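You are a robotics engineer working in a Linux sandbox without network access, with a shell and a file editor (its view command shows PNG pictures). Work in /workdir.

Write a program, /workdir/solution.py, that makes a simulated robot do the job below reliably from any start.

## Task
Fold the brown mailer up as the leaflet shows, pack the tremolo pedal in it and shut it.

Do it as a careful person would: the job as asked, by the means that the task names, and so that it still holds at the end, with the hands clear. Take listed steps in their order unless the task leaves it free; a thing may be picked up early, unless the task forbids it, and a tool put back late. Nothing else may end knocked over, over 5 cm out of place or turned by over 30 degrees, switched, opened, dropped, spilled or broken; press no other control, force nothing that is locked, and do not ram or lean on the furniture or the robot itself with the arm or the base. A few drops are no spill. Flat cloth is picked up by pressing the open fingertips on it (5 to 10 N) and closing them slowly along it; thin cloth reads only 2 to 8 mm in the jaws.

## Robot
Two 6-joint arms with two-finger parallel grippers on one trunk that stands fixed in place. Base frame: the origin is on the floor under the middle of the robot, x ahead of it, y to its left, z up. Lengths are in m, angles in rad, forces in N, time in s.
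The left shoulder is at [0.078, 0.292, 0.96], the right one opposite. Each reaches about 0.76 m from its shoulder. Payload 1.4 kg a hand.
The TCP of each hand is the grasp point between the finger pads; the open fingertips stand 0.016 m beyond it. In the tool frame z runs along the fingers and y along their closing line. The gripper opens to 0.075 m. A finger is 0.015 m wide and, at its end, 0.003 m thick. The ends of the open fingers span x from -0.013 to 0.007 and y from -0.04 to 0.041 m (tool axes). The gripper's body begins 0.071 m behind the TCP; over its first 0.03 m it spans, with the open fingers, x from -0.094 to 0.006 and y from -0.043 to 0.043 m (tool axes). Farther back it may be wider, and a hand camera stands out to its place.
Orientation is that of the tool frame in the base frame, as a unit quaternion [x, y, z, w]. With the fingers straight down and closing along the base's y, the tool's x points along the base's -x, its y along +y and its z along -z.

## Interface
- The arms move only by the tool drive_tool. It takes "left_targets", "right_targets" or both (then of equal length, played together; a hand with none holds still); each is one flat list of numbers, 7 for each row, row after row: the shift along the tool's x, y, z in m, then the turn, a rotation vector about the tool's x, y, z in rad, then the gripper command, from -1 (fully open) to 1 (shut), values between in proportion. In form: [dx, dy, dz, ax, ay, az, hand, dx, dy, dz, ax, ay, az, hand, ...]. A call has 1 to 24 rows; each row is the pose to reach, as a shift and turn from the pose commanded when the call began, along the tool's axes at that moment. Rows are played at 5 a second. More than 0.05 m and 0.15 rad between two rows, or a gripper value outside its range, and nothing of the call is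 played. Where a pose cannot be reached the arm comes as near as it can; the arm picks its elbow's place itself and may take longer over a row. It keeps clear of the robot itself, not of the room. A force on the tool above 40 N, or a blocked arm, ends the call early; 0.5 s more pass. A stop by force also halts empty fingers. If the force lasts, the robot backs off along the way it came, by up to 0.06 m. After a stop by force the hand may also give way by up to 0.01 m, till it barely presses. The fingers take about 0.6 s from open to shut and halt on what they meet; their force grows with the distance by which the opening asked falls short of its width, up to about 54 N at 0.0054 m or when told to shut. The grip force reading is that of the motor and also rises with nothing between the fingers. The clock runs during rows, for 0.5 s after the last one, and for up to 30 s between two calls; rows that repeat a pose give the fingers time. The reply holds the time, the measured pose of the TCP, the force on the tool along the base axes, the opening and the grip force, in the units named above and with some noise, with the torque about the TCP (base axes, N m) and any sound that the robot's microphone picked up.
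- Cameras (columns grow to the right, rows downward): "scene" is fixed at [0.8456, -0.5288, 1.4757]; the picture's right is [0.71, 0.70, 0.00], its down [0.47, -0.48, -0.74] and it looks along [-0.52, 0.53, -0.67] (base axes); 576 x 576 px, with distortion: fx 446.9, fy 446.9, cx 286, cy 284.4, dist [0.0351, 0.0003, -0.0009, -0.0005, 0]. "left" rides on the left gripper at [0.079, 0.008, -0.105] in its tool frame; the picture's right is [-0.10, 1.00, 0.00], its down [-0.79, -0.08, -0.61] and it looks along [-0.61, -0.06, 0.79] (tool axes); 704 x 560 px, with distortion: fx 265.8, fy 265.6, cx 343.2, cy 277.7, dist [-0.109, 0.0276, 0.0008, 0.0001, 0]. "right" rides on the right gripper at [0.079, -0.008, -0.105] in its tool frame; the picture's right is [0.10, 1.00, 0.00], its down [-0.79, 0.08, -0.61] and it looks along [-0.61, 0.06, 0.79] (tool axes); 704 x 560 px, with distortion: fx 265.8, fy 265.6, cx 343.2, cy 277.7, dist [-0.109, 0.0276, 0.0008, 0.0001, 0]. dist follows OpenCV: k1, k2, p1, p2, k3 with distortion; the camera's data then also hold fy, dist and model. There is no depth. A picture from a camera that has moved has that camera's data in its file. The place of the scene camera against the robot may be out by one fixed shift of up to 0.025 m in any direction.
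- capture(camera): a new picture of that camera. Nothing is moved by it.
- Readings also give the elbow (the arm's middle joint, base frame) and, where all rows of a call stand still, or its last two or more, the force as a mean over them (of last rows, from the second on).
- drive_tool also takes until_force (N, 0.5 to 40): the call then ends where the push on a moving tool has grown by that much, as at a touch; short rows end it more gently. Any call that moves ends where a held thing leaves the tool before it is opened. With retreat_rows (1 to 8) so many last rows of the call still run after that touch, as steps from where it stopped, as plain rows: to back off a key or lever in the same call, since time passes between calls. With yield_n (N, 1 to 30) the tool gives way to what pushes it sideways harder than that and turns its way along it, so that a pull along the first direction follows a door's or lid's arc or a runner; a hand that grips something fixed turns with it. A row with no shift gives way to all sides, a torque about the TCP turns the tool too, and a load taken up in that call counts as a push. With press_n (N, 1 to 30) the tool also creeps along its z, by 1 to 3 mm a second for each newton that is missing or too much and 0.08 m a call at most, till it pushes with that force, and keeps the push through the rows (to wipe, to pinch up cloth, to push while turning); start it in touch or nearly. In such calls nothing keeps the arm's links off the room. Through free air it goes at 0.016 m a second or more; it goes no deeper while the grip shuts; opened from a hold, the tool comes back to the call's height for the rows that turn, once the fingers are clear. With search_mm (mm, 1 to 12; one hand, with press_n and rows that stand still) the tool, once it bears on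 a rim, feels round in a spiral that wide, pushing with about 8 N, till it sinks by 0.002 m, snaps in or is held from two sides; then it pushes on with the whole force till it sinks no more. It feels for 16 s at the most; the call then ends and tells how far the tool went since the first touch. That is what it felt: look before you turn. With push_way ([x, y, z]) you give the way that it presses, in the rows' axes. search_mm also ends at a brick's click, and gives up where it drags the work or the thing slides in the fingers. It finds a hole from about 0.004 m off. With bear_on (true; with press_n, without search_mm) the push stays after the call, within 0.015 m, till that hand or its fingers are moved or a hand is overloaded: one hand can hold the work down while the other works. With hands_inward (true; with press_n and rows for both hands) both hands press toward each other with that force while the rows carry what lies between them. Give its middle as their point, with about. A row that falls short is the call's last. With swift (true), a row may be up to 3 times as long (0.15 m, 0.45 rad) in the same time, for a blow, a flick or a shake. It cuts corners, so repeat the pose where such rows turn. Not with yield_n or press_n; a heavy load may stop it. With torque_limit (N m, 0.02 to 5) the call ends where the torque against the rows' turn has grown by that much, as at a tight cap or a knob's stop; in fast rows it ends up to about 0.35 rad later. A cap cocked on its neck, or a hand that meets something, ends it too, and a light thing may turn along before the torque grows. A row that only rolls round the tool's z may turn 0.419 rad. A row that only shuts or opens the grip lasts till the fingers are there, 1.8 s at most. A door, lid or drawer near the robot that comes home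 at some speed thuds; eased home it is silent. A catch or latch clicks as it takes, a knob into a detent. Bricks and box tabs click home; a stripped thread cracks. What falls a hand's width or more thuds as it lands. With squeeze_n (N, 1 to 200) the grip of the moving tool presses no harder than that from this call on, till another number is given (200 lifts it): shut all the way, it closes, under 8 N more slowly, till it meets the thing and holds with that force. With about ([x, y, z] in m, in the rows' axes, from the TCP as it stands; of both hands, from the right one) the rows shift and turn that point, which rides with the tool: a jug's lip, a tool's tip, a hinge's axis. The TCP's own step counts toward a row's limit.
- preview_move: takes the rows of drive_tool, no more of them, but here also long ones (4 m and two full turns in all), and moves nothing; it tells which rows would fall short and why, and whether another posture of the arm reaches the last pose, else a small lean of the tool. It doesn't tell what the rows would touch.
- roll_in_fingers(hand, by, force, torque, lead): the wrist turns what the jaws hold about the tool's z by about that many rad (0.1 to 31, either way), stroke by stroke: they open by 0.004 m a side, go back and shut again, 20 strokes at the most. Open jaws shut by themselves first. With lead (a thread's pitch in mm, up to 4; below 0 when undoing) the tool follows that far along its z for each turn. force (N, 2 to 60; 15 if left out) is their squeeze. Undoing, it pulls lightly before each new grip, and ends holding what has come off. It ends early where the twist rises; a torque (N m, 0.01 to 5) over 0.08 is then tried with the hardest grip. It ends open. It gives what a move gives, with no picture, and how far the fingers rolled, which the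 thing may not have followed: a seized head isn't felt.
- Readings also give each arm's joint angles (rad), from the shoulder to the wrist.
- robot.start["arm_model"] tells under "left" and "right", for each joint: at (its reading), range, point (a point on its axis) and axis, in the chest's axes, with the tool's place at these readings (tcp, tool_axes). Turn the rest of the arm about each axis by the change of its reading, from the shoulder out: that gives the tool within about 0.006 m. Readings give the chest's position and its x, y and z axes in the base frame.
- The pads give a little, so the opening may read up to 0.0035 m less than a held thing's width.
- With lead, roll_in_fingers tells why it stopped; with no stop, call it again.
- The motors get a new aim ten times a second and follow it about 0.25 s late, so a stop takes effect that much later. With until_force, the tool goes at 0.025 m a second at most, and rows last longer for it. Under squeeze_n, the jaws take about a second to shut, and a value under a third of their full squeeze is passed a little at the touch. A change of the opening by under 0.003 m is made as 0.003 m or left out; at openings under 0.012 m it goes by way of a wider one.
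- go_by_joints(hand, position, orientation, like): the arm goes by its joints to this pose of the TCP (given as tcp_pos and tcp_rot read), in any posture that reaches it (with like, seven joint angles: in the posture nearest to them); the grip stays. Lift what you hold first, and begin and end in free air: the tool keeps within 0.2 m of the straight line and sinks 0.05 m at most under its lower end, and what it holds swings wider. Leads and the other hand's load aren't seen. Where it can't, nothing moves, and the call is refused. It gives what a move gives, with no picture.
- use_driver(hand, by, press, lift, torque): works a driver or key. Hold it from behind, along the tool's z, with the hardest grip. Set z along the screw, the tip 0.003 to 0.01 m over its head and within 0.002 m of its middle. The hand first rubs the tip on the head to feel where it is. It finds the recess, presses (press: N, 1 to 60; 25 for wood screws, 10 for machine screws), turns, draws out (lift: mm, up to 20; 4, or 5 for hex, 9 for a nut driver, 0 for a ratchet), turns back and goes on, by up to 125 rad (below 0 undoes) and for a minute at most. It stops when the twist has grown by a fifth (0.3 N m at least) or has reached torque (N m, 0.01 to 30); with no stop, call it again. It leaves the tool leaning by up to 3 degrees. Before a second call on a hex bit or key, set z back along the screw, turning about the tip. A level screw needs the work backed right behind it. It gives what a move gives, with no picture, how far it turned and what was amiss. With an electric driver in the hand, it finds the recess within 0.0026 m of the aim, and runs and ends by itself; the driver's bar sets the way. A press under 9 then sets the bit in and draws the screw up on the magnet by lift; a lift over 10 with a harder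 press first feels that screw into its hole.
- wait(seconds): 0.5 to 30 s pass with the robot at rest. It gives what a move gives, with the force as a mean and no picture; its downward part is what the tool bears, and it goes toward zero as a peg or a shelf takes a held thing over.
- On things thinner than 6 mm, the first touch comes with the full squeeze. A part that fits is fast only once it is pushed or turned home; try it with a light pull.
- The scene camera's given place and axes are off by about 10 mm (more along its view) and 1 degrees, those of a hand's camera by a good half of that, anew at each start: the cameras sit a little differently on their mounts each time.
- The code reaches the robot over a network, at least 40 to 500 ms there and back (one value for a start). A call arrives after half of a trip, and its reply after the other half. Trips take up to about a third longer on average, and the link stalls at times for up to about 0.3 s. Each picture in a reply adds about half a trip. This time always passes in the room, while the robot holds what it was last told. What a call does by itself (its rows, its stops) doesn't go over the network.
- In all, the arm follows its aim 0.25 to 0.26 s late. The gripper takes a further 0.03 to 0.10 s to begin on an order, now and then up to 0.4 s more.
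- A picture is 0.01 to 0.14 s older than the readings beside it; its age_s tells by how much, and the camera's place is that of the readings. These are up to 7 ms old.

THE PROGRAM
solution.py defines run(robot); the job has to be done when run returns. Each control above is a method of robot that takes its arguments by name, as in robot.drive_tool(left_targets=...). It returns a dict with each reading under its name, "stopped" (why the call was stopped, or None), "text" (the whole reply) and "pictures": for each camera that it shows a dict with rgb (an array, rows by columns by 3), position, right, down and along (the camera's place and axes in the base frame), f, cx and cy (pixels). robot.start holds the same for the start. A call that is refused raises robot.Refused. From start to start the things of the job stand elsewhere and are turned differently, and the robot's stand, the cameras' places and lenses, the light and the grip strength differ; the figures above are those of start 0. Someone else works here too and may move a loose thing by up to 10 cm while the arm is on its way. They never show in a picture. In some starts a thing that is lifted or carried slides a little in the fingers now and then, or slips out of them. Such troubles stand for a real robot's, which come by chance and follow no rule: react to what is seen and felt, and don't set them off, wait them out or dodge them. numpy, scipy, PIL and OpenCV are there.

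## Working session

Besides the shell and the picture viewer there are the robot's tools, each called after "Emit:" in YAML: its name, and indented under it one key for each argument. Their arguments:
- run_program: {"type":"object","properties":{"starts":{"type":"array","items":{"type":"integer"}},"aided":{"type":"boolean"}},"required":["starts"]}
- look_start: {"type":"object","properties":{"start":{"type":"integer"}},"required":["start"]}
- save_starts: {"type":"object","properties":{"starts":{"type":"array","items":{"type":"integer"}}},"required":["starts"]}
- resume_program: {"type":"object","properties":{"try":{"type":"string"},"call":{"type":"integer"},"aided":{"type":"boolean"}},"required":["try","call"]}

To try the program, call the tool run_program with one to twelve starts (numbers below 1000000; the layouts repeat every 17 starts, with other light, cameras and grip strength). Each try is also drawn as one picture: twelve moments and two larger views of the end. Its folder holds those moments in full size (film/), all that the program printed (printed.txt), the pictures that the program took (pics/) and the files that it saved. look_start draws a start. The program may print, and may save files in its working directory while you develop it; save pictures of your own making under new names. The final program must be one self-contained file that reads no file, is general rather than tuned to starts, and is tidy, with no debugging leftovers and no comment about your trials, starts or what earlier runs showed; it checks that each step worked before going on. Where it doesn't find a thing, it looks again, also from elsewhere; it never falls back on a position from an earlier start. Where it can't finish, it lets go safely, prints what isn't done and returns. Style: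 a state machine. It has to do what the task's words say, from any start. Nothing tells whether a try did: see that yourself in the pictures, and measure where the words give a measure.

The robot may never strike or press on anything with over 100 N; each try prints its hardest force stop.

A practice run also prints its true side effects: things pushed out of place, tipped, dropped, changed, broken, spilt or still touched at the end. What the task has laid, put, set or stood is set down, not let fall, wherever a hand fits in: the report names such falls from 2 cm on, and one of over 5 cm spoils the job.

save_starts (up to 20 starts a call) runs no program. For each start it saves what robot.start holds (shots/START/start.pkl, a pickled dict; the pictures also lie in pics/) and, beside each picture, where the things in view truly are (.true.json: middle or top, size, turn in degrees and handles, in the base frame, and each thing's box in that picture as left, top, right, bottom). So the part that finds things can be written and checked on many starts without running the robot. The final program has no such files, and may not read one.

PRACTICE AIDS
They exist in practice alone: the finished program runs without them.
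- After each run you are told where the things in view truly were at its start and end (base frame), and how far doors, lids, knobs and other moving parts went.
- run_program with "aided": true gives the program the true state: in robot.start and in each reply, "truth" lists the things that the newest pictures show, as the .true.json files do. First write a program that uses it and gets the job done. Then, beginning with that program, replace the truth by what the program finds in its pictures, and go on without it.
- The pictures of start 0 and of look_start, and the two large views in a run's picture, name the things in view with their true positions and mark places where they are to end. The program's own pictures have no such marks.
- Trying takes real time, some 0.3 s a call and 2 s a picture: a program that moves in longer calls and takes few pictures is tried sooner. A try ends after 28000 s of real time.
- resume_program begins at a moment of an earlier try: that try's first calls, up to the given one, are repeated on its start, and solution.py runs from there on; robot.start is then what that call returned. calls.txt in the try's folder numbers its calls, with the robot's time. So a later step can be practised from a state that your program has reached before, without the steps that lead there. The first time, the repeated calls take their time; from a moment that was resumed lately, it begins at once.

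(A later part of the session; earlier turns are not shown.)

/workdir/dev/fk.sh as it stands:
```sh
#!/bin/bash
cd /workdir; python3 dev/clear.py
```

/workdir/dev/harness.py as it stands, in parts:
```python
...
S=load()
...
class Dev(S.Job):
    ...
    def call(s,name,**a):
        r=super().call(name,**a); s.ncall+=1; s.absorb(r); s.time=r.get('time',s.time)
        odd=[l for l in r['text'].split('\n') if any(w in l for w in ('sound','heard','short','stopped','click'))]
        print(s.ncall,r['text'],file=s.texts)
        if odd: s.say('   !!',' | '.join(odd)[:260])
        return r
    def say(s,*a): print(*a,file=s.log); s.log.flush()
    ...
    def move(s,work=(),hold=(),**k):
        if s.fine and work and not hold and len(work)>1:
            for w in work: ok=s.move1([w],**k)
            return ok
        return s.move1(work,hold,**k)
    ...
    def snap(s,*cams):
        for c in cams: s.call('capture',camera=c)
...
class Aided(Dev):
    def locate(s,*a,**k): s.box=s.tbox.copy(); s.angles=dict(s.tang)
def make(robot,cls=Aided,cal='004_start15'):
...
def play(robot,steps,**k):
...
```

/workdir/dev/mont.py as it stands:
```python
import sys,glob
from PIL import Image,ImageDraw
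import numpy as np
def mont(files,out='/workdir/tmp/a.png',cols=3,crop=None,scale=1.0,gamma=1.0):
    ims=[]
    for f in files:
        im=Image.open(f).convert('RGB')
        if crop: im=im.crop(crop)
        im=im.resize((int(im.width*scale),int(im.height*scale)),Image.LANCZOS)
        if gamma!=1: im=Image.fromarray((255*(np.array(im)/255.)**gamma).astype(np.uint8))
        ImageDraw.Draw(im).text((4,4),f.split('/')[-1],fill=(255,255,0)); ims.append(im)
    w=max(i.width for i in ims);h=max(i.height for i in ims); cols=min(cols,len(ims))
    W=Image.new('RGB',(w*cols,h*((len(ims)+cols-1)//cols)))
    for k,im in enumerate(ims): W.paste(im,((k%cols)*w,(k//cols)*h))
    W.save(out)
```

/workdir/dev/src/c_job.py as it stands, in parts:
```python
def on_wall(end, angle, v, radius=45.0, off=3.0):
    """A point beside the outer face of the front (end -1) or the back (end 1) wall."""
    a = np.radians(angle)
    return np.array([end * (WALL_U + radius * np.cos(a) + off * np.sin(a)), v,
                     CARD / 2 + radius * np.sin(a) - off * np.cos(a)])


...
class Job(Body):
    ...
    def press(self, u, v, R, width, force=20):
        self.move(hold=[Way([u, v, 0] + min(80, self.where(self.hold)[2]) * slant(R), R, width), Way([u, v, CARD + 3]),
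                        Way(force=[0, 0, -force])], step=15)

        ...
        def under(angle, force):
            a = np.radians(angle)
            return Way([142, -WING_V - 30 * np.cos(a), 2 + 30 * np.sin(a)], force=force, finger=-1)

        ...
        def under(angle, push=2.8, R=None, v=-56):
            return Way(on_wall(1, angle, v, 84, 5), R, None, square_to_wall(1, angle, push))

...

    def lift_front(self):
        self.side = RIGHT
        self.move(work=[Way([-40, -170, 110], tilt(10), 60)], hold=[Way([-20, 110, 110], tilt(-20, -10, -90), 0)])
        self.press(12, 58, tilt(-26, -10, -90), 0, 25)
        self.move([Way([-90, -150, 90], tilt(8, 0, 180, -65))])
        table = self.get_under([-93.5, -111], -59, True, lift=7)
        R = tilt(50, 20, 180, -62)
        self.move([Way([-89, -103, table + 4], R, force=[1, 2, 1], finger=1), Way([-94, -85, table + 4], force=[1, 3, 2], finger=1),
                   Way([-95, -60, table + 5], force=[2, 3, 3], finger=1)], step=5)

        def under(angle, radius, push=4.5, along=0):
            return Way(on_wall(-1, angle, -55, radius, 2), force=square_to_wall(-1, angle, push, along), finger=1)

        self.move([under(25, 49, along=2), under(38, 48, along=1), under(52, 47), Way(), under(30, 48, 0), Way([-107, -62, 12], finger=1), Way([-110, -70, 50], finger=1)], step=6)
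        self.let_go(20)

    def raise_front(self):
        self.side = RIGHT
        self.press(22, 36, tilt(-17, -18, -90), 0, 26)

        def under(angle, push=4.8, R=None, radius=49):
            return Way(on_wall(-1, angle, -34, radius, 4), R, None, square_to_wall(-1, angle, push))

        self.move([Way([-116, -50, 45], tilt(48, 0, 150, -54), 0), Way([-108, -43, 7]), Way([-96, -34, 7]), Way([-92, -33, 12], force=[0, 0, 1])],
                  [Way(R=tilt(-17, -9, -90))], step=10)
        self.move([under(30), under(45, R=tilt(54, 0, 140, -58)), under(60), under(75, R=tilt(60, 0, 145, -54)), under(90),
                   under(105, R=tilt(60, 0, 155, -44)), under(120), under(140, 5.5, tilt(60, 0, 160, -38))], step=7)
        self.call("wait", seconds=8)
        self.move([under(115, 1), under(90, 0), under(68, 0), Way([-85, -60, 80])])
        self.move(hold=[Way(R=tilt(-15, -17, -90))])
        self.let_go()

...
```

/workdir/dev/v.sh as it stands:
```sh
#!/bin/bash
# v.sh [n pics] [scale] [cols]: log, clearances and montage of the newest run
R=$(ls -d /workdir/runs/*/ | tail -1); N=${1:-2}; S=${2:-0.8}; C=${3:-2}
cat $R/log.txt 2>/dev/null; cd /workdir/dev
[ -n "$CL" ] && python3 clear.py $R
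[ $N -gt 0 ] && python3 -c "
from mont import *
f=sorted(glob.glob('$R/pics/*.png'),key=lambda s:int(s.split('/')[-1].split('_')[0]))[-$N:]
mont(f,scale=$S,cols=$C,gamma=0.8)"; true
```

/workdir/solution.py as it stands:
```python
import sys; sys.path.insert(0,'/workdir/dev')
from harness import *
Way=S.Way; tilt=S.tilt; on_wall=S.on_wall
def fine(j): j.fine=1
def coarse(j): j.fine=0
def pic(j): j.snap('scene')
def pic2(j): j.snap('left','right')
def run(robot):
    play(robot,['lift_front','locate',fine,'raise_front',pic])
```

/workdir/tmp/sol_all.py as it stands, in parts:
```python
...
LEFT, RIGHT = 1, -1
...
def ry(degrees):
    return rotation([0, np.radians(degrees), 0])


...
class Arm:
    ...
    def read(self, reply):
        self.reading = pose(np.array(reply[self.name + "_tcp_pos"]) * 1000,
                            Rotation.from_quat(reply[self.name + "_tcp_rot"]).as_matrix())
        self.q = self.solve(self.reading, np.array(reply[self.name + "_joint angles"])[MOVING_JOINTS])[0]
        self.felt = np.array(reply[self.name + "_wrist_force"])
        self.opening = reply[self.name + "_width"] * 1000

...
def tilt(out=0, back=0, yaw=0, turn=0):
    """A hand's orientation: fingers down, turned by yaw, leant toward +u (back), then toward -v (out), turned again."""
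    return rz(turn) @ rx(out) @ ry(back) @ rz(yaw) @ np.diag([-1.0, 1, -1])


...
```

Emit:
resume_program:
  try: "042_start15"
  call: 19
  aided: true

```text
start 15: the program crashed; ended at 95 s after 8 calls; force stops 0; side effects: pedal box is still touched; picture: runs/044_start15/film.png
truly, at the start (base frame, m): brown mailer middle [0.38, 0.055, 0.741], turned -80.0 degrees; tremolo pedal middle [0.605, -0.161, 0.756], turned 73.0 degrees; brown mailer inside top [0.384, 0.055, 0.743], turned -80.0 degrees; brown mailer left front ear middle [0.29, 0.141, 0.741], turned to -0.0 degrees (shut 90.0, open 0.0); brown mailer left outer wall middle [0.361, 0.166, 0.741], turned to -0.0 degrees (shut 90.0, open 0.0); brown mailer front wall middle [0.306, 0.042, 0.741], turned to 0.0 degrees (shut 90.0, open 0.0); brown mailer right front ear middle [0.324, -0.056, 0.741], turned to -0.0 degrees (shut 90.0, open 0.0); brown mailer left wall top middle [0.355, 0.198, 0.741], turned to -0.0 degrees (shut 90.0, open 0.0); brown mailer right inner wall middle [0.41, -0.119, 0.741], turned to -0.0 degrees (shut 90.0, open 0.0); brown mailer right wall top middle [0.404, -0.088, 0.741], turned to -0.0 degrees (shut 90.0, open 0.0); brown mailer right outer wall middle [0.399, -0.056, 0.741], turned to -0.0 degrees (shut 90.0, open 0.0); brown mailer left inner wall middle [0.35, 0.229, 0.741], turned to -0.0 degrees (shut 90.0, open 0.0); brown mailer left back ear middle [0.436, 0.166, 0.741], turned to 0.0 degrees (shut 90.0, open 0.0); brown mailer back wall middle [0.454, 0.068, 0.741], turned to -0.0 degrees (shut 90.0, open 0.0); brown mailer right back ear middle [0.469, -0.031, 0.741], turned to 0.0 degrees (shut 90.0, open 0.0); brown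 mailer left lid wing middle [0.511, 0.172, 0.741], turned to 0.0 degrees (shut 90.0, open 0.0)
truly, at the end (base frame, m): brown mailer middle [0.387, 0.052, 0.741], turned -83.0 degrees; tremolo pedal middle [0.605, -0.161, 0.756], turned 73.0 degrees; brown mailer inside top [0.391, 0.052, 0.743], turned -83.0 degrees; brown mailer left outer wall middle [0.374, 0.163, 0.742], turned to 1.1 degrees (shut 90.0, open 0.0); brown mailer right front ear middle [0.328, -0.056, 0.751], turned to 1.7 degrees (shut 90.0, open 0.0); brown mailer left back ear middle [0.428, 0.157, 0.768], turned to -1.3 degrees (shut 90.0, open 0.0); brown mailer front wall middle [0.314, 0.043, 0.751], turned to 19.1 degrees (shut 90.0, open 0.0); brown mailer left wall top middle [0.37, 0.196, 0.743], turned to -0.0 degrees (shut 90.0, open 0.0); brown mailer back wall middle [0.44, 0.058, 0.77], turned to 77.9 degrees (shut 90.0, open 0.0); brown mailer left front ear middle [0.304, 0.142, 0.751], turned to 1.3 degrees (shut 90.0, open 0.0); brown mailer left lid wing middle [0.435, 0.149, 0.844], turned to 24.5 degrees (shut 90.0, open 0.0); brown mailer left inner wall middle [0.366, 0.227, 0.743], turned to -0.0 degrees (shut 90.0, open 0.0); brown mailer lid middle [0.454, 0.06, 0.842], turned to 1.1 degrees (shut 90.0, open 0.0); brown mailer right outer wall middle [0.401, -0.06, 0.742], turned to 0.2 degrees (shut 90.0, open 0.0); brown mailer right wall top middle [0.405, -0.092, 0.742], turned to -0.0 degrees (shut 90.0, open 0.0); brown mailer right inner wall middle [0.408, -0.123, 0.742], turned to -0.0 degrees (shut 90.0, open 0.0)
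truly, parts that move: brown mailer left front ear turns from 90 (shut) to 0 (open) degrees: -0 at the start, -0 to 1.3 on the way, 1.3 at the end; brown mailer left outer wall turns from 90 (shut) to 0 (open) degrees: -0 at the start, -0 to 1.8 on the way, 1.1 at the end; brown mailer front wall turns from 90 (shut) to 0 (open) degrees: 0 at the start, 0 to 19.1 on the way, 19.1 at the end; brown mailer right front ear turns from 90 (shut) to 0 (open) degrees: -0 at the start, -0 to 12.5 on the way, 1.7 at the end; brown mailer left wall top turns from 90 (shut) to 0 (open) degrees: -0 at the start, -0 to -0 on the way, -0 at the end; brown mailer right inner wall turns from 90 (shut) to 0 (open) degrees: -0 at the start, -0 to -0 on the way, -0 at the end; brown mailer right wall top turns from 90 (shut) to 0 (open) degrees: -0 at the start, -0 to -0 on the way, -0 at the end; brown mailer right outer wall turns from 90 (shut) to 0 (open) degrees: -0 at the start, -0 to 0.3 on the way, 0.2 at the end
Traceback (most recent call last):
  File "solution.py", line 9, in run
    play(robot,['lift_front','locate',fine,'raise_front',pic])
    ~~~~^^^^^^^^^^^^^^^^^^^^^^^^^^^^^^^^^^^^^^^^^^^^^^^^^^^^^^
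  File "/workdir/dev/harness.py", line 90, in play
    getattr(j,name)(*args); j.checkpoint(name+str([a for a in args if np.isscalar(a)] or ''))
    ~~~~~~~~~~~~~~~^^^^^^^
  File "/workdir/tmp/sol_all.py", line 463, in lift_front
    self.move([under(25, 49, along=2), under(38, 48, along=1), under(52, 47), Way(), under(30, 48, 0), Way([-107, -62, 12], finger=1), Way([-110, -70, 50], finger=1)], step=6)
    ~~~~~~~~~^^^^^^^^^^^^^^^^^^^^^^^^^^^^^^^^^^^^^^^^^^^^^^^^^^^^^^^^^^^^^^^^^^^^^^^^^^^^^^^^^^^^^^^^^^^^^^^^^^^^^^^^^^^^^^^^^^^^^^^^^^^^^^^^^^^^^^^^^^^^^^^^^^^^^^^^^^^^^^^^^^
  File "/workdir/dev/harness.py", line 39, in move
    return s.move1(work,hold,**k)
           ~~~~~~~^^^^^^^^^^^^^^^
  File "/workdir/dev/harness.py", line 41, in move1
    s.last={}; a0=dict(s.tang); ok=super().move(work,hold,**k)
                                   ~~~~~~~~~~~~^^^^^^^^^^^^^^^
  File "/workdir/tmp/sol_all.py", line 340, in move
    raise Hitch("a pose was out of reach")
sol.Hitch: a pose was out of reach
```

```bash
cd /workdir; CL=1 dev/v.sh 1 1 1
```

```text
20 lift_front: R[-39,-171,111] F[-1,-1,0] w60 L[-20,110,110] F[1,0,0] w0 
21 press: L[4,64,0] F[-1,1,26] w0 
22 lift_front: R[-91,-150,89] F[1,0,-1] w60 
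23 get_under: R[-98,-113,8] F[0,1,0] w40 
24 get_under: R[-98,-114,-2] F[-2,0,10] w40 
25 get_under: R[-89,-110,8] F[-1,-2,1] w40 F4 rfe12
26 lift_front: R[-94,-59,5] F[-3,-3,-2] w40 box[1,0,0,1,2] F13 rfe2
   !! right hand out of reach, approached as far as the arm can: row 17 (row 17: the arm would meet the robot's body; short by 0.005 m and 0.0 rad)
24 get_under r.f-10~rfe 0
25 get_under cmd L.plate R.plate 14
26 lift_front r.f10~F 0; r.f10~rfe 2Traceback (most recent call last):
  File "<string>", line 4, in <module>
    mont(f,scale=1,cols=1,gamma=0.8)
    ~~~~^^^^^^^^^^^^^^^^^^^^^^^^^^^^
  File "/workdir/dev/mont.py", line 12, in mont
    w=max(i.width for i in ims);h=max(i.height for i in ims); cols=min(cols,len(ims))
ValueError: max() iterable argument is empty
```

```bash
cd /workdir; tail -32 runs/044_start15/texts.txt | cut -c1-260; tail -3 runs/044_start15/calls.txt | cut -c1-200
```

```text
right_tcp_pos: [0.2948, -0.0235, 0.7757]
right_tcp_rot: [0.8, -0.382, 0.041, -0.46]
right_wrist_force: [-2.2, -3.0, -1.9]
right_moment: [0.0, 0.02, 0.01]
right_width: 0.0403
right_grasp_force: 1.7
right_joint angles: [0.949, 0.597, 0.0, 2.775, -1.187, 1.499, -1.265]
right_elbow: [0.1581, -0.163, 1.178]
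right joints allow a turn about the tool's z of: [2.094, -0.349]
chest position: [-0.0003, -0.0001, 0.96]
chest axes: [[1.0, 0.0, 0.0004], [0.0, 1.0, 0.0001], [-0.0004, -0.0001, 1.0]]
27 time: 95.1
left_tcp_pos: [0.3798, 0.1168, 0.7566]
left_tcp_rot: [0.641, 0.732, -0.078, 0.218]
left_wrist_force: [-0.5, 0.8, 25.8]
left_moment: [-0.04, 0.01, -0.03]
left_width: 0.0
left_grasp_force: 38.3
left_joint angles: [0.503, 0.496, 0.0, 2.234, 0.009, 1.33, -0.888]
left_elbow: [0.1879, 0.2301, 1.192]
right_tcp_pos: [0.2831, -0.027, 0.7839]
right_tcp_rot: [0.804, -0.381, 0.04, -0.454]
right_wrist_force: [-0.4, -0.2, 0.4]
right_moment: [0.01, -0.01, 0.0]
right_width: 0.04
right_grasp_force: 0.1
right_joint angles: [0.981, 0.522, 0.0, 2.815, -1.141, 1.524, -1.251]
right_elbow: [0.1441, -0.1742, 1.1888]
right hand out of reach, approached as far as the arm can: row 17 (row 17: the arm would meet the robot's body; short by 0.005 m and 0.0 rad)
right joints allow a turn about the tool's z of: [1.745, 0.0]
chest position: [-0.0003, -0.0001, 0.96]
chest axes: [[1.0, 0.0, 0.0003], [0.0, 1.0, 0.0001], [-0.0003, -0.0001, 1.0]]
25 87.7 s drive_tool
26 91.0 s drive_tool
27 95.1 s drive_tool
```

View /workdir/runs/044_start15/film.png

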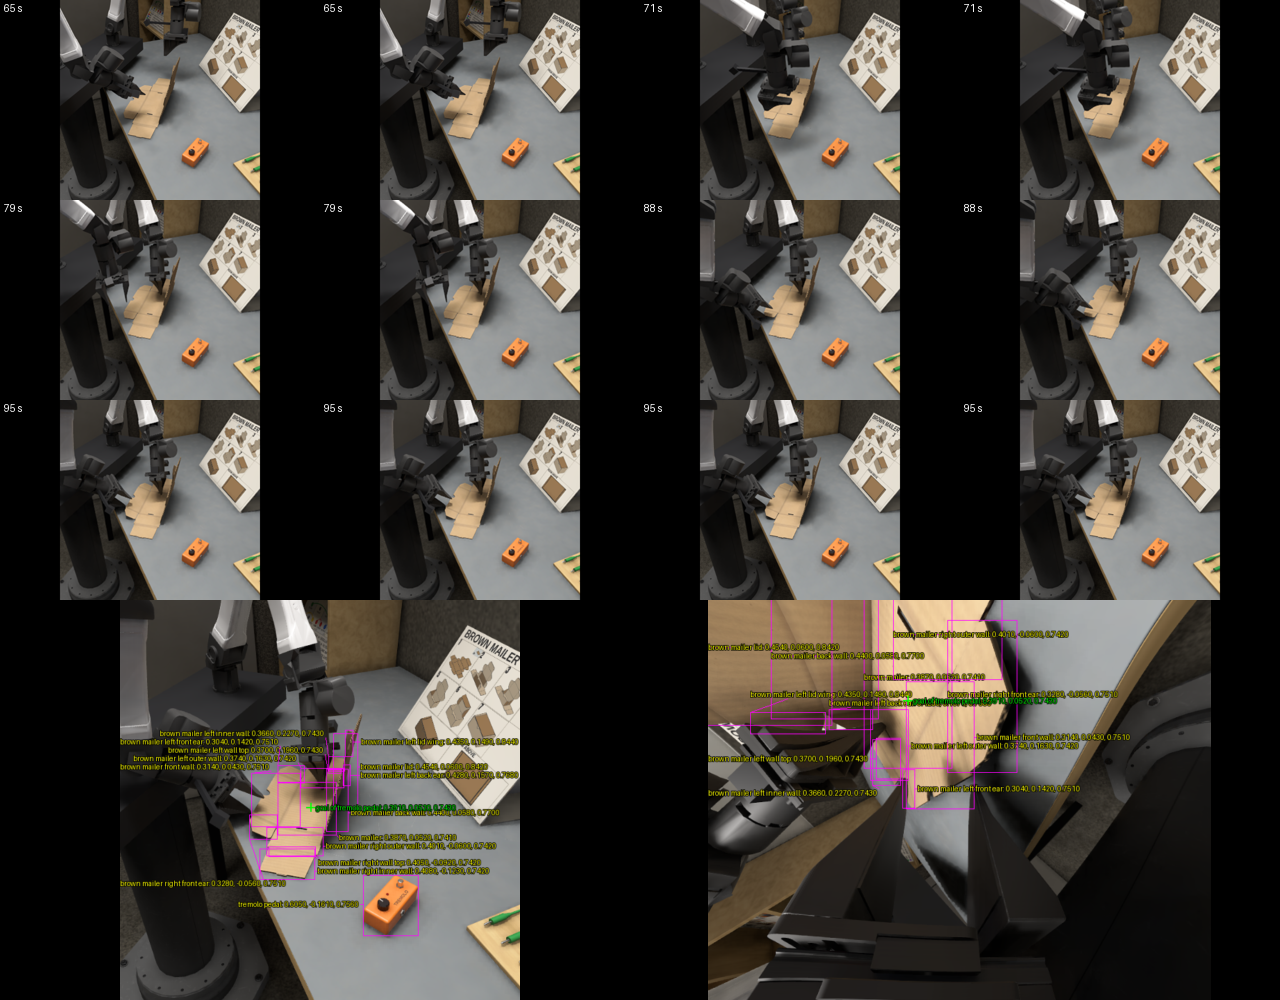

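```bash
cd /workdir; python3 - <<'E'
s=open('dev/src/c_job.py').read()
s=s.replace("under(52, 47), Way(), under(30, 48, 0), Way([-107, -62, 12], finger=1), Way([-110, -70, 50], finger=1)]","under(55, 47), Way(), Way(), under(35, 48, 0),\n                   Way([-104, -62, 16], tilt(42, 10, 165, -58), finger=1), Way([-106, -66, 50], finger=1)]")
s=s.replace("Way([-116, -50, 45], tilt(48, 0, 150, -54), 0), Way([-108, -43, 7]), Way([-96, -34, 7])","Way([-108, -50, 45], tilt(44, 0, 150, -54), 0), Way([-107, -43, 7]), Way([-96, -34, 7], tilt(47, 0, 150, -54))")
s=s.replace("self.press(22, 36, tilt(-17, -18, -90), 0, 26)","self.press(22, 38, tilt(-19, -18, -90), 0, 26)").replace("[Way(R=tilt(-17, -9, -90))]","[Way(R=tilt(-19, -9, -90))]")
s=s.replace("on_wall(-1, angle, -34, radius, 4)","on_wall(-1, angle, -37, radius, 4)")
open('dev/src/c_job.py','w').write(s)
E
dev/fk.sh; sed -i 's/^\[ \$N -gt 0 \] &&/[ $N -gt 0 ] \&\& [ -d $R\/pics ] \&\&/' dev/v.sh
```

```text
13 raise_fron r.plate body 9; cmd r.plate body 6; r.m6 body 11
18 raise_fron cmd L.plate R.f10 14
26 raise_fron r elbow 11
```

Emit:
resume_program:
  try: "042_start15"
  call: 19
  aided: true

```text
start 15: the program ran to its end; ended at 134 s after 30 calls; force stops 0; side effects: none; picture: runs/045_start15/film.png
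truly, at the start (base frame, m): brown mailer middle [0.38, 0.055, 0.741], turned -80.0 degrees; tremolo pedal middle [0.605, -0.161, 0.756], turned 73.0 degrees; brown mailer inside top [0.384, 0.055, 0.743], turned -80.0 degrees; brown mailer left front ear middle [0.29, 0.141, 0.741], turned to -0.0 degrees (shut 90.0, open 0.0); brown mailer left outer wall middle [0.361, 0.166, 0.741], turned to -0.0 degrees (shut 90.0, open 0.0); brown mailer front wall middle [0.306, 0.042, 0.741], turned to 0.0 degrees (shut 90.0, open 0.0); brown mailer right front ear middle [0.324, -0.056, 0.741], turned to -0.0 degrees (shut 90.0, open 0.0); brown mailer left wall top middle [0.355, 0.198, 0.741], turned to -0.0 degrees (shut 90.0, open 0.0); brown mailer right inner wall middle [0.41, -0.119, 0.741], turned to -0.0 degrees (shut 90.0, open 0.0); brown mailer right wall top middle [0.404, -0.088, 0.741], turned to -0.0 degrees (shut 90.0, open 0.0); brown mailer right outer wall middle [0.399, -0.056, 0.741], turned to -0.0 degrees (shut 90.0, open 0.0); brown mailer left inner wall middle [0.35, 0.229, 0.741], turned to -0.0 degrees (shut 90.0, open 0.0); brown mailer left back ear middle [0.436, 0.166, 0.741], turned to 0.0 degrees (shut 90.0, open 0.0); brown mailer back wall middle [0.454, 0.068, 0.741], turned to -0.0 degrees (shut 90.0, open 0.0); brown mailer right back ear middle [0.469, -0.031, 0.741], turned to 0.0 degrees (shut 90.0, open 0.0); brown mailer left lid wing middle [0.511, 0.172, 0.741], turned to 0.0 degrees (shut 90.0, open 0.0)
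truly, at the end (base frame, m): brown mailer middle [0.388, 0.058, 0.741], turned -86.0 degrees; tremolo pedal middle [0.605, -0.161, 0.756], turned 73.0 degrees; brown mailer inside top [0.392, 0.059, 0.743], turned -86.0 degrees; brown mailer left lid wing middle [0.442, 0.154, 0.843], turned to 24.5 degrees (shut 90.0, open 0.0); brown mailer right front ear middle [0.322, -0.047, 0.744], turned to 4.2 degrees (shut 90.0, open 0.0); brown mailer lid middle [0.458, 0.063, 0.842], turned to 0.9 degrees (shut 90.0, open 0.0); brown mailer left back ear middle [0.434, 0.162, 0.768], turned to -1.2 degrees (shut 90.0, open 0.0); brown mailer back wall middle [0.442, 0.062, 0.77], turned to 76.7 degrees (shut 90.0, open 0.0); brown mailer left outer wall middle [0.38, 0.171, 0.742], turned to 0.6 degrees (shut 90.0, open 0.0); brown mailer front wall middle [0.314, 0.053, 0.743], turned to 2.0 degrees (shut 90.0, open 0.0); brown mailer left front ear middle [0.307, 0.153, 0.743], turned to 1.2 degrees (shut 90.0, open 0.0); brown mailer left wall top middle [0.378, 0.203, 0.742], turned to -0.0 degrees (shut 90.0, open 0.0); brown mailer tuck flap middle [0.473, 0.065, 0.91], turned to -0.0 degrees (shut 90.0, open 0.0); brown mailer right outer wall middle [0.397, -0.054, 0.742], turned to 0.2 degrees (shut 90.0, open 0.0); brown mailer right wall top middle [0.399, -0.086, 0.742], turned to -0.0 degrees (shut 90.0, open 0.0); brown mailer left inner wall middle [0.376, 0.234, 0.742], turned to -0.0 degrees (shut 90.0, open 0.0)
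truly, parts that move: brown mailer left front ear turns from 90 (shut) to 0 (open) degrees: -0 at the start, -0 to 1.3 on the way, 1.2 at the end; brown mailer left outer wall turns from 90 (shut) to 0 (open) degrees: -0 at the start, -0 to 1.1 on the way, 0.6 at the end; brown mailer front wall turns from 90 (shut) to 0 (open) degrees: 0 at the start, 0 to 8.2 on the way, 2 at the end; brown mailer right front ear turns from 90 (shut) to 0 (open) degrees: -0 at the start, -0 to 16.3 on the way, 4.2 at the end; brown mailer left wall top turns from 90 (shut) to 0 (open) degrees: -0 at the start, -0 to -0 on the way, -0 at the end; brown mailer right inner wall turns from 90 (shut) to 0 (open) degrees: -0 at the start, -0 to -0 on the way, -0 at the end; brown mailer right wall top turns from 90 (shut) to 0 (open) degrees: -0 at the start, -0 to -0 on the way, -0 at the end; brown mailer right outer wall turns from 90 (shut) to 0 (open) degrees: -0 at the start, -0 to 0.2 on the way, 0.2 at the end
```

```bash
cd /workdir; CL=1 dev/v.sh 0
```

```text
20 lift_front: R[-38,-171,111] F[0,-1,0] w60 L[-21,110,109] F[1,0,0] w0 
21 press: L[3,64,0] F[-1,2,26] w0 
22 lift_front: R[-91,-151,89] F[1,0,-1] w60 
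23 get_under: R[-99,-113,7] F[0,1,0] w40 
24 get_under: R[-99,-115,-2] F[-2,-1,12] w40 
25 get_under: R[-88,-110,8] F[-1,-1,1] w40 F4 rfe13
26 lift_front: R[-90,-74,3] F[-14,-16,14] w40 box[5,5,0,0,0] F8 rfe16
27 lift_front: R[-106,-66,50] F[-1,1,-1] w40 box[2,7,-2,0,0] F4 rfe4
28 let_go: L[7,68,24] F[1,0,-1] w0 box[3,6,-2,0,0] 
== lift_front call 29 t=100 F4 rfe4 B77 lw24
== locate call 30 t=101 F4 rfe4 B77 lw24
31 press: L[12,44,-2] F[-1,0,26] w0 lfe1 lbe-1 B77 rbe-1
32 raise_fron: R[-100,-44,4] F[-16,-7,14] w0 L[15,45,-1] F[0,0,25] w0 F0
33 raise_fron: R[-79,-32,34] F[0,1,-1] w0 F2
34 raise_fron: R[-72,-33,48] F[0,0,0] w0 
35 raise_fron: R[-61,-36,57] F[0,0,-2] w0 
36 raise_fron: R[-52,-38,60] F[0,0,1] w0 
37 raise_fron: R[-42,-40,60] F[0,-1,-1] w0 
38 raise_fron: R[-30,-44,54] F[-1,0,1] w0 
39 raise_fron: R[-21,-44,48] F[-1,0,1] w0 
40 raise_fron: R[-13,-48,26] F[0,0,1] w0 
42 raise_fron: R[-28,-39,46] F[1,1,-1] w0 
43 raise_fron: R[-51,-38,47] F[-1,0,-1] w0 
44 raise_fron: R[-69,-37,45] F[0,1,2] w0 
45 raise_fron: R[-83,-60,80] F[0,0,-2] w0 
46 raise_fron: L[14,43,-1] F[0,0,26] w0 
47 let_go: L[-1,59,84] F[0,-1,-1] w0 
== raise_front call 48 t=134 rfe4 B77 lw24
24 get_under r.f-10~rfe 0
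25 get_under cmd L.plate R.plate 14
26 lift_front r.f10~F 0; r.f10~rfe 1
32 raise_fron r.cyl body 11; r.m6 body 9
36 raise_fron cmd L.plate R.f-10 14
37 raise_fron cmd L.plate R.f10 12
38 raise_fron cmd L.plate R.f10 13
```

```bash
cd /workdir; cp dev/src/c_job.py tmp/c_job_045.py; python3 - <<'E'
s=open('dev/src/c_job.py').read()
a=s.index('    def lift_front'); b=s.index('    def raise_front')
s=s[:a]+'''    def lift_front(self):
        """Tip the blank back by its lid, pinch the front wall as it rises, and fold it up against the table."""
        self.side = RIGHT
        back = self.angles["back"]

        def on_lid(angle):
            return Way(on_wall(1, angle, 15, 180, -4))

        def pinch(angle, shift=0, width=None, force=None, radius=42, spin=40):
            return Way(on_wall(-1, angle, -42, radius, 0) + [shift, 0, 0], ry(angle - 90) @ tilt(spin, 0, 90), width, force)

        self.move(work=[Way([-60, -150, 110], tilt(30, 0, 90)), pinch(50, -9, 36, radius=85)],
                  hold=[Way([-10, 110, 180], tilt(-20, -15, -90), 0), on_lid(back + 12)])
        self.move(hold=[on_lid(back - 12)], step=8, settle=1)
        self.move([pinch(45, -9), pinch(45, -9, 12), Way()], step=8)
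        self.move(hold=[on_lid(back + 15), Way([-10, 130, 180])], step=12)
        self.move([pinch(45, -9, 0), Way(), pinch(48, -9, force=[0, 0, -7])], step=8)
        self.move([pinch(angle) for angle in (60, 75, 90, 105)] + [Way()] * 5, step=8)
        self.move([pinch(85), pinch(60), pinch(58, force=[0, 0, 0]), pinch(58, width=36), pinch(58, radius=85)], step=8)

'''+s[b:]
s=s.replace('''        self.move([Way([-108, -50, 45], tilt(44, 0, 150, -54), 0), Way([-107, -43, 7]), Way([-96, -34, 7], tilt(47, 0, 150, -54)), Way([-92, -33, 12], force=[0, 0, 1])],
                  [Way(R=tilt(-19, -9, -90))], step=10)
        self.move([under(30), under(45, R=tilt(54, 0, 140, -58)), under(60), under(75''','''        self.move([Way([-102, -45, 65], tilt(50, 0, 130, -56), 0), under(30, 0)], [Way(R=tilt(-19, -9, -90))], step=10)
        self.move([under(45, 0, tilt(54, 0, 140, -58)), under(60, 3), under(75''')
s=s.replace("        self.press(22, 38, tilt(-19, -18, -90), 0, 26)","        self.move(hold=[Way([0, 70, 100], tilt(-19, -18, -90))])\n        self.press(22, 38, tilt(-19, -18, -90), 0, 26)")
open('dev/src/c_job.py','w').write(s)
E
sed -i "s/play(robot,.*/play(robot,[fine,'lift_front','locate','raise_front',pic])/" solution.py
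python3 - <<'E'
s=open('/workdir/dev/harness.py').read()
s=s.replace("s.box=s.tbox.copy(); s.angles=dict(s.tang)","s.box=s.tbox.copy(); s.angles={**dict(back=79,front=60),**{k:v for k,v in s.tang.items() if not(isinstance(s.robot,object) and type(s.robot).__name__=='Fake')}}")
open('/workdir/dev/harness.py','w').write(s)
E
dev/fk.sh
```

```text
32 raise_fron cmd L.plate R.f10 14
40 raise_fron r elbow 11
```

Emit:
resume_program:
  try: "042_start15"
  call: 19
  aided: true

```text
start 15: the program ran to its end; ended at 136 s after 44 calls; force stops 0; side effects: none; picture: runs/046_start15/film.png
truly, at the start (base frame, m): brown mailer middle [0.38, 0.055, 0.741], turned -80.0 degrees; tremolo pedal middle [0.605, -0.161, 0.756], turned 73.0 degrees; brown mailer inside top [0.384, 0.055, 0.743], turned -80.0 degrees; brown mailer left front ear middle [0.29, 0.141, 0.741], turned to -0.0 degrees (shut 90.0, open 0.0); brown mailer left outer wall middle [0.361, 0.166, 0.741], turned to -0.0 degrees (shut 90.0, open 0.0); brown mailer front wall middle [0.306, 0.042, 0.741], turned to 0.0 degrees (shut 90.0, open 0.0); brown mailer right front ear middle [0.324, -0.056, 0.741], turned to -0.0 degrees (shut 90.0, open 0.0); brown mailer left wall top middle [0.355, 0.198, 0.741], turned to -0.0 degrees (shut 90.0, open 0.0); brown mailer right inner wall middle [0.41, -0.119, 0.741], turned to -0.0 degrees (shut 90.0, open 0.0); brown mailer right wall top middle [0.404, -0.088, 0.741], turned to -0.0 degrees (shut 90.0, open 0.0); brown mailer right outer wall middle [0.399, -0.056, 0.741], turned to -0.0 degrees (shut 90.0, open 0.0); brown mailer left inner wall middle [0.35, 0.229, 0.741], turned to -0.0 degrees (shut 90.0, open 0.0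); brown mailer left back ear middle [0.436, 0.166, 0.741], turned to 0.0 degrees (shut 90.0, open 0.0); brown mailer back wall middle [0.454, 0.068, 0.741], turned to -0.0 degrees (shut 90.0, open 0.0); brown mailer right back ear middle [0.469, -0.031, 0.741], turned to 0.0 degrees (shut 90.0, open 0.0); brown mailer left lid wing middle [0.511, 0.172, 0.741], turned to 0.0 degrees (shut 90.0, open 0.0)
truly, at the end (base frame, m): brown mailer middle [0.385, 0.052, 0.741], turned -84.0 degrees; tremolo pedal middle [0.605, -0.161, 0.756], turned 73.0 degrees; brown mailer inside top [0.389, 0.052, 0.743], turned -84.0 degrees; brown mailer left lid wing middle [0.449, 0.149, 0.841], turned to 24.5 degrees (shut 90.0, open 0.0); brown mailer right front ear middle [0.321, -0.055, 0.742], turned to 0.1 degrees (shut 90.0, open 0.0); brown mailer left back ear middle [0.431, 0.157, 0.767], turned to -1.3 degrees (shut 90.0, open 0.0); brown mailer lid middle [0.466, 0.06, 0.838], turned to 0.4 degrees (shut 90.0, open 0.0); brown mailer left outer wall middle [0.374, 0.164, 0.742], turned to 0.1 degrees (shut 90.0, open 0.0); brown mailer back wall middle [0.441, 0.057, 0.769], turned to 70.0 degrees (shut 90.0, open 0.0); brown mailer front wall middle [0.31, 0.045, 0.742], turned to 0.1 degrees (shut 90.0, open 0.0); brown mailer left front ear middle [0.302, 0.144, 0.742], turned to 0.0 degrees (shut 90.0, open 0.0); brown mailer left wall top middle [0.371, 0.196, 0.742], turned to -0.0 degrees (shut 90.0, open 0.0); brown mailer right outer wall middle [0.396, -0.06, 0.742], turned to 0.0 degrees (shut 90.0, open 0.0); brown mailer tuck flap middle [0.49, 0.062, 0.904], turned to -0.0 degrees (shut 90.0, open 0.0); brown mailer right wall top middle [0.399, -0.092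, 0.742], turned to -0.0 degrees (shut 90.0, open 0.0); brown mailer left inner wall middle [0.368, 0.227, 0.742], turned to -0.0 degrees (shut 90.0, open 0.0)
truly, parts that move: brown mailer left front ear turns from 90 (shut) to 0 (open) degrees: -0 at the start, -0 to -0 on the way, 0 at the end; brown mailer left outer wall turns from 90 (shut) to 0 (open) degrees: -0 at the start, -0 to 0.1 on the way, 0.1 at the end; brown mailer front wall turns from 90 (shut) to 0 (open) degrees: 0 at the start, 0 to 0.1 on the way, 0.1 at the end; brown mailer right front ear turns from 90 (shut) to 0 (open) degrees: -0 at the start, -0 to 0.1 on the way, 0.1 at the end; brown mailer left wall top turns from 90 (shut) to 0 (open) degrees: -0 at the start, -0 to -0 on the way, -0 at the end; brown mailer right inner wall turns from 90 (shut) to 0 (open) degrees: -0 at the start, -0 to -0 on the way, -0 at the end; brown mailer right wall top turns from 90 (shut) to 0 (open) degrees: -0 at the start, -0 to -0 on the way, -0 at the end; brown mailer right outer wall turns from 90 (shut) to 0 (open) degrees: -0 at the start, -0 to -0 on the way, 0 at the end
```

```bash
cd /workdir; CL=1 dev/v.sh 0
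```

```text
20 lift_front: R[-111,-42,65] F[0,-1,1] w36 L[41,13,182] F[-1,1,-1] w0 lbe-1 rbe-1
21 lift_front: L[115,15,169] F[-2,2,0] w0 box[0,0,0,4,4] B70
22 lift_front: R[-85,-44,30] F[-1,0,2] w36 box[0,0,0,4,3] 
23 lift_front: R[-86,-44,29] F[0,0,0] w12 box[0,0,0,4,3] 
24 lift_front: R[-86,-44,29] F[0,-1,1] w12 box[0,0,0,4,4] 
25 lift_front: L[-8,130,180] F[1,0,0] w0 
26 lift_front: R[-86,-44,29] F[0,1,1] w0 
27 lift_front: R[-86,-44,29] F[0,0,1] w0 
28 lift_front: R[-98,-58,10] F[0,0,-1] w0 
29 lift_front: R[-84,-58,19] F[-1,0,-1] w0 
30 lift_front: R[-69,-56,30] F[0,0,0] w0 
31 lift_front: R[-52,-54,34] F[-2,0,0] w0 
32 lift_front: R[-35,-53,34] F[-1,0,0] w0 
33 lift_front: R[-35,-53,34] F[-1,0,1] w0 
34 lift_front: R[-35,-53,34] F[-2,0,0] w0 
35 lift_front: R[-35,-53,34] F[-1,-1,0] w0 
36 lift_front: R[-34,-53,34] F[0,-1,0] w0 
37 lift_front: R[-34,-53,34] F[-1,0,0] w0 
38 lift_front: R[-60,-54,33] F[2,0,0] w0 
39 lift_front: R[-84,-57,18] F[0,1,0] w0 
40 lift_front: R[-69,-43,36] F[0,0,1] w0 
41 lift_front: R[-69,-43,37] F[1,1,0] w36 
42 lift_front: R[-91,-42,74] F[0,-1,-1] w36 
== lift_front call 43 t=102 B70 lw25
== locate call 44 t=103 B70 lw25
45 raise_fron: L[-1,70,100] F[0,1,1] w0 
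46 press: L[12,45,-2] F[-2,0,25] w0 
47 raise_fron: R[-92,-39,23] F[0,0,1] w0 L[14,44,0] F[-1,-1,25] w0 
48 raise_fron: R[-85,-37,33] F[0,-1,0] w0 
49 raise_fron: R[-66,-35,51] F[0,0,-2] w0 
50 raise_fron: R[-53,-38,60] F[0,0,-1] w0 
51 raise_fron: R[-41,-39,60] F[0,0,-1] w0 
52 raise_fron: R[-30,-43,54] F[0,0,-1] w0 
53 raise_fron: R[-21,-44,47] F[-1,-1,2] w0 
54 raise_fron: R[-12,-47,28] F[0,-1,1] w0 
56 raise_fron: R[-29,-40,45] F[0,1,-1] w0 
57 raise_fron: R[-52,-38,48] F[0,1,0] w0 
58 raise_fron: R[-69,-37,45] F[0,0,1] w0 
59 raise_fron: R[-84,-61,80] F[0,0,-2] w0 
60 raise_fron: L[13,43,-1] F[-1,0,26] w0 
61 let_go: L[-1,58,84] F[0,0,-1] w0 
== raise_front call 62 t=136 B70 lw24
21 lift_front l.f10~T 0
22 lift_front l.f10~T 0
23 lift_front l.f10~T 0
24 lift_front l.f10~T 0
50 raise_fron cmd L.plate R.f10 15
51 raise_fron cmd L.plate R.f10 13
52 raise_fron cmd L.plate R.f10 14
59 raise_fron r elbow 12
```

```bash
cd /workdir; python3 - <<'E'
s=open('dev/src/c_job.py').read()
s=s.replace("self.move(hold=[on_lid(back - 12)], step=8, settle=1)","self.move(hold=[on_lid(back - 21)], step=8, settle=1)")
s=s.replace("self.move(hold=[on_lid(back + 15), Way([-10, 130, 180])], step=12)","self.move(hold=[on_lid(back + 12), Way([-10, 130, 180])], step=12)")
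a=s.index("        self.move([pinch(angle) for angle in (60, 75, 90, 105)]"); b=s.index('    def raise_front')
s=s[:a]+'''        self.move([pinch(angle) for angle in (60, 75, 90, 105)], step=8)
        self.pinch = pinch

'''+s[b:]
s=s.replace("        self.pinch = pinch\n","")
open('dev/src/c_job.py','w').write(s)
E
cat > solution.py <<'E'
import sys; sys.path.insert(0,'/workdir/dev')
from harness import *
Way=S.Way; tilt=S.tilt; on_wall=S.on_wall
def fine(j): j.fine=1
def coarse(j): j.fine=0
def pic(j): j.snap('scene')
def pic2(j): j.snap('left','right')
def pinch(angle, shift=0, width=None, force=None, radius=42, spin=40):
    return Way(on_wall(-1, angle, -42, radius, 0) + [shift, 0, 0], S.ry(angle - 90) @ tilt(spin, 0, 90), width, force)
def test(j):
    j.fine=0
    for T in (0.5,15,30,60):
        j.move([pinch(105)],step=8); j.say('hold',T)
        for k in range(int(np.ceil(T/30))): j.call('wait',seconds=min(T,30))
        j.move([pinch(90,force=[0,0,-3]),pinch(75,force=[0,0,0]),pinch(72,width=50)],step=8); j.say('   ',j.tang['front'])
        j.call('wait',seconds=10); j.say('   after 10',j.tang['front'])
        j.move([pinch(j.tang['front'],width=50),Way(width=0),Way(),Way(),pinch(80,force=[0,0,-7])],step=8)
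def run(robot):
    play(robot,[fine,'lift_front',test])
E
dev/fk.sh 2>&1 | tail -3
```

```text
26 test r j4 -52; r.f11 table -47; r.plate table -49; r.plate body 5; r.cyl body -19; r.m6 body -49; r.m5 body -36; r.m4 body -88; cmd r.plate body -1; cmd r.cyl body -23; cmd r.m6 body -53; cmd r.m5 body -41; cmd r.m4 body -91; cmd r j4 -55; r.cyl table -28; r.cam table -19; r.stalk table -8; r.m6 table -30; r.m4 table -31; r.fore table -18; r.f-11 table 1
32 test r j4 -52; r.f11 table -47; r.plate table -49; r.plate body 5; r.cyl body -19; r.m6 body -49; r.m5 body -36; r.m4 body -88; cmd r.plate body -1; cmd r.cyl body -23; cmd r.m6 body -53; cmd r.m5 body -41; cmd r.m4 body -91; cmd r j4 -55; r.cyl table -28; r.cam table -19; r.stalk table -8; r.m6 table -30; r.m4 table -31; r.fore table -18; r.f-11 table 1
39 test r j4 -52; r.f11 table -47; r.plate table -49; r.plate body 5; r.cyl body -19; r.m6 body -49; r.m5 body -36; r.m4 body -88; cmd r.plate body -1; cmd r.cyl body -23; cmd r.m6 body -53; cmd r.m5 body -41; cmd r.m4 body -91; cmd r j4 -55; r.cyl table -28; r.cam table -19; r.stalk table -8; r.m6 table -30; r.m4 table -31; r.fore table -18; r.f-11 table 1
```

Emit:
resume_program:
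  try: "042_start15"
  call: 19
  aided: true

```text
start 15: the program ran to its end; ended at 271 s after 35 calls; force stops 0; side effects: pedal box front is still touched; picture: runs/047_start15/film.png
truly, at the start (base frame, m): brown mailer middle [0.38, 0.055, 0.741], turned -80.0 degrees; tremolo pedal middle [0.605, -0.161, 0.756], turned 73.0 degrees; brown mailer inside top [0.384, 0.055, 0.743], turned -80.0 degrees; brown mailer left front ear middle [0.29, 0.141, 0.741], turned to -0.0 degrees (shut 90.0, open 0.0); brown mailer left outer wall middle [0.361, 0.166, 0.741], turned to -0.0 degrees (shut 90.0, open 0.0); brown mailer front wall middle [0.306, 0.042, 0.741], turned to 0.0 degrees (shut 90.0, open 0.0); brown mailer right front ear middle [0.324, -0.056, 0.741], turned to -0.0 degrees (shut 90.0, open 0.0); brown mailer left wall top middle [0.355, 0.198, 0.741], turned to -0.0 degrees (shut 90.0, open 0.0); brown mailer right inner wall middle [0.41, -0.119, 0.741], turned to -0.0 degrees (shut 90.0, open 0.0); brown mailer right wall top middle [0.404, -0.088, 0.741], turned to -0.0 degrees (shut 90.0, open 0.0); brown mailer right outer wall middle [0.399, -0.056, 0.741], turned to -0.0 degrees (shut 90.0, open 0.0); brown mailer left inner wall middle [0.35, 0.229, 0.741], turned to -0.0 degrees (shut 90.0, open 0.0); brown mailer left back ear middle [0.436, 0.166, 0.741], turned to 0.0 degrees (shut 90.0, open 0.0); brown mailer back wall middle [0.454, 0.068, 0.741], turned to -0.0 degrees (shut 90.0, open 0.0); brown mailer right back ear middle [0.469, -0.031, 0.741], turned to 0.0 degrees (shut 90.0, open 0.0); brown mailer left lid wing middle [0.511, 0.172, 0.741], turned to 0.0 degrees (shut 90.0, open 0.0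)
truly, at the end (base frame, m): brown mailer middle [0.392, 0.068, 0.741], turned -84.0 degrees; tremolo pedal middle [0.605, -0.161, 0.756], turned 73.0 degrees; brown mailer inside top [0.396, 0.068, 0.743], turned -84.0 degrees; brown mailer right front ear middle [0.35, -0.037, 0.768], turned to 0.1 degrees (shut 90.0, open 0.0); brown mailer front wall middle [0.339, 0.062, 0.769], turned to 77.2 degrees (shut 90.0, open 0.0); brown mailer right outer wall middle [0.403, -0.044, 0.742], turned to 0.3 degrees (shut 90.0, open 0.0); brown mailer right wall top middle [0.406, -0.076, 0.742], turned to -0.0 degrees (shut 90.0, open 0.0); brown mailer right back ear middle [0.458, -0.026, 0.767], turned to -1.2 degrees (shut 90.0, open 0.0); brown mailer left lid wing middle [0.455, 0.165, 0.841], turned to 24.3 degrees (shut 90.0, open 0.0); brown mailer back wall middle [0.448, 0.073, 0.769], turned to 70.7 degrees (shut 90.0, open 0.0); brown mailer right inner wall middle [0.41, -0.108, 0.742], turned to -0.0 degrees (shut 90.0, open 0.0); brown mailer right lid wing middle [0.482, -0.017, 0.838], turned to -1.1 degrees (shut 90.0, open 0.0); brown mailer lid middle [0.472, 0.076, 0.839], turned to -0.1 degrees (shut 90.0, open 0.0); brown mailer left front ear middle [0.33, 0.162, 0.768], turned to 0.0 degrees (shut 90.0, open 0.0); brown mailer tuck flap middle [0.495, 0.078, 0.905], turned to -0.0 degrees (shut 90.0, open 0.0); brown mailer left back ear middle [0.438, 0.173, 0.767], turned to -1.2 degrees (shut 90.0, open 0.0)
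truly, parts that move: brown mailer left front ear turns from 90 (shut) to 0 (open) degrees: -0 at the start, -0 to -0 on the way, 0 at the end; brown mailer left outer wall turns from 90 (shut) to 0 (open) degrees: -0 at the start, -0 to 0.1 on the way, 0.1 at the end; brown mailer front wall turns from 90 (shut) to 0 (open) degrees: 0 at the start, 0 to 103.2 on the way, 77.2 at the end; brown mailer right front ear turns from 90 (shut) to 0 (open) degrees: -0 at the start, -0 to 0.1 on the way, 0.1 at the end; brown mailer left wall top turns from 90 (shut) to 0 (open) degrees: -0 at the start, -0 to -0 on the way, -0 at the end; brown mailer right inner wall turns from 90 (shut) to 0 (open) degrees: -0 at the start, -0 to -0 on the way, -0 at the end; brown mailer right wall top turns from 90 (shut) to 0 (open) degrees: -0 at the start, -0 to -0 on the way, -0 at the end; brown mailer right outer wall turns from 90 (shut) to 0 (open) degrees: -0 at the start, -0 to 1.2 on the way, 0.3 at the end
```

```bash
cd /workdir; dev/v.sh 0
```

```text
20 lift_front: R[-110,-41,65] F[0,-1,1] w36 L[40,14,182] F[-1,1,-1] w0 lbe-1 rbe-1
21 lift_front: L[141,14,157] F[-2,2,0] w0 box[1,0,0,12,11] B70
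22 lift_front: R[-86,-44,30] F[0,0,0] w36 box[1,0,0,12,11] 
23 lift_front: R[-86,-44,29] F[0,1,0] w12 box[2,0,0,12,11] F2
24 lift_front: R[-86,-44,29] F[-1,0,-1] w12 box[2,0,0,12,11] 
25 lift_front: L[-8,130,180] F[2,-1,1] w0 box[2,0,0,12,11] 
26 lift_front: R[-80,-41,38] F[-1,0,2] w3 box[2,3,-1,5,5] F35 ro1 B69
27 lift_front: R[-80,-41,38] F[0,-1,2] w3 box[2,3,-1,5,5] 
28 lift_front: R[-85,-45,32] F[0,0,4] w3 box[-4,-2,-1,0,0] F46
29 lift_front: R[-70,-43,37] F[-5,0,9] w3 box[2,2,0,0,0] F57 B70 L0
30 lift_front: R[-57,-42,43] F[1,2,4] w2 box[4,4,0,0,0] F72
31 lift_front: R[-44,-42,44] F[-2,-1,10] w2 box[4,4,0,0,0] F88
32 lift_front: R[-32,-42,43] F[0,-1,8] w2 box[4,4,0,0,0] F103
== lift_front call 33 t=92 F103 B71 lw24
34 test: R[-32,-42,43] F[1,0,9] w2 box[4,4,0,0,0] 
hold 0.5
36 test: R[-60,-44,40] F[1,1,0] w50 box[4,4,0,0,0] F57
    56.9
   after 10 56.9
38 test: R[-51,-42,43] F[-1,1,6] w2 box[6,6,0,0,1] F78
39 test: R[-30,-42,43] F[0,0,10] w2 box[7,6,0,0,1] F103
hold 15
41 test: R[-61,-43,40] F[1,0,-2] w50 box[7,6,0,0,0] F60
    60.0
   after 10 60.0
43 test: R[-51,-41,44] F[-2,-2,9] w2 box[7,8,0,0,0] F77
44 test: R[-30,-41,43] F[-1,-2,12] w2 box[7,8,-1,0,0] F103
hold 30
46 test: R[-61,-42,39] F[1,0,0] w50 box[7,8,-1,0,0] F60
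    60.3
   after 10 60.3
48 test: R[-51,-41,44] F[-1,-1,9] w2 box[7,12,0,0,0] F78
49 test: R[-30,-41,44] F[1,0,10] w2 box[7,12,-1,0,1] F103
hold 60
52 test: R[-61,-42,40] F[1,0,-1] w50 box[7,12,-1,0,0] F60
    60.4
   after 10 60.4
54 test: R[-49,-41,43] F[0,0,5] w2 box[9,15,0,0,0] F77
```

```bash
cd /workdir; cat > solution.py <<'E'
import sys; sys.path.insert(0,'/workdir/dev')
from harness import *
Way=S.Way; tilt=S.tilt; on_wall=S.on_wall
def fine(j): j.fine=1
def coarse(j): j.fine=0
def pic(j): j.snap('scene')
def pic2(j): j.snap('left','right')
def pinch(angle, shift=0, width=None, force=None, radius=42, spin=40):
    return Way(on_wall(-1, angle, -42, radius, 0) + [shift, 0, 0], S.ry(angle - 90) @ tilt(spin, 0, 90), width, force)
def test(j):
    j.fine=1
    j.move([pinch(a) for a in (115,125,135,146)],step=8); j.call('wait',seconds=8)
    j.move([pinch(120),pinch(100),pinch(85,force=[0,0,0]),pinch(85,width=40),pinch(85,radius=85)],step=8)
def run(robot):
    play(robot,(['lift_front'] if robot.start['time']==0 else [])+[test])
E
dev/fk.sh 2>&1 | tail -9
```

```text
10 test r j4 -26; r miss -7; cmd r j4 -15
11 test r j4 -35; r miss -45; cmd r j4 -24
13 test r j4 -30; r miss -23; cmd r j4 -20; cmd r j3 -45; r j3 -41
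14 test r j3 -75; cmd r j3 -78
15 test r j3 -95; cmd r j3 -97
16 test r j3 -95; cmd r j3 -97
17 test r j3 -95; cmd r j3 -97
```

```bash
cd /workdir; python3 - <<'E'
s=open('dev/src/c_job.py').read()
s=s.replace("        self.move([pinch(angle) for angle in (60, 75, 90, 105)], step=8)\n","""        self.move([pinch(angle) for angle in (60, 75, 90, 103)], step=8)
        self.move([pinch(85), pinch(60), pinch(58, force=[0, 0, 0]), pinch(58, width=36), pinch(58, radius=85)], step=8)
""")
s=s.replace("under(120), under(140, 5.5, tilt(60, 0, 160, -38))]","under(120), under(132), under(144, 6, tilt(60, 0, 160, -38))]")
open('dev/src/c_job.py','w').write(s)
s=open('solution.py').read()
s=s[:s.index('def pinch')]+"def run(robot):\n    play(robot,['lift_front','locate',fine,'raise_front',pic])\n"
open('solution.py','w').write(s)
E
dev/fk.sh
```

```text
16 raise_fron cmd L.plate R.f10 14
25 raise_fron r elbow 11
```

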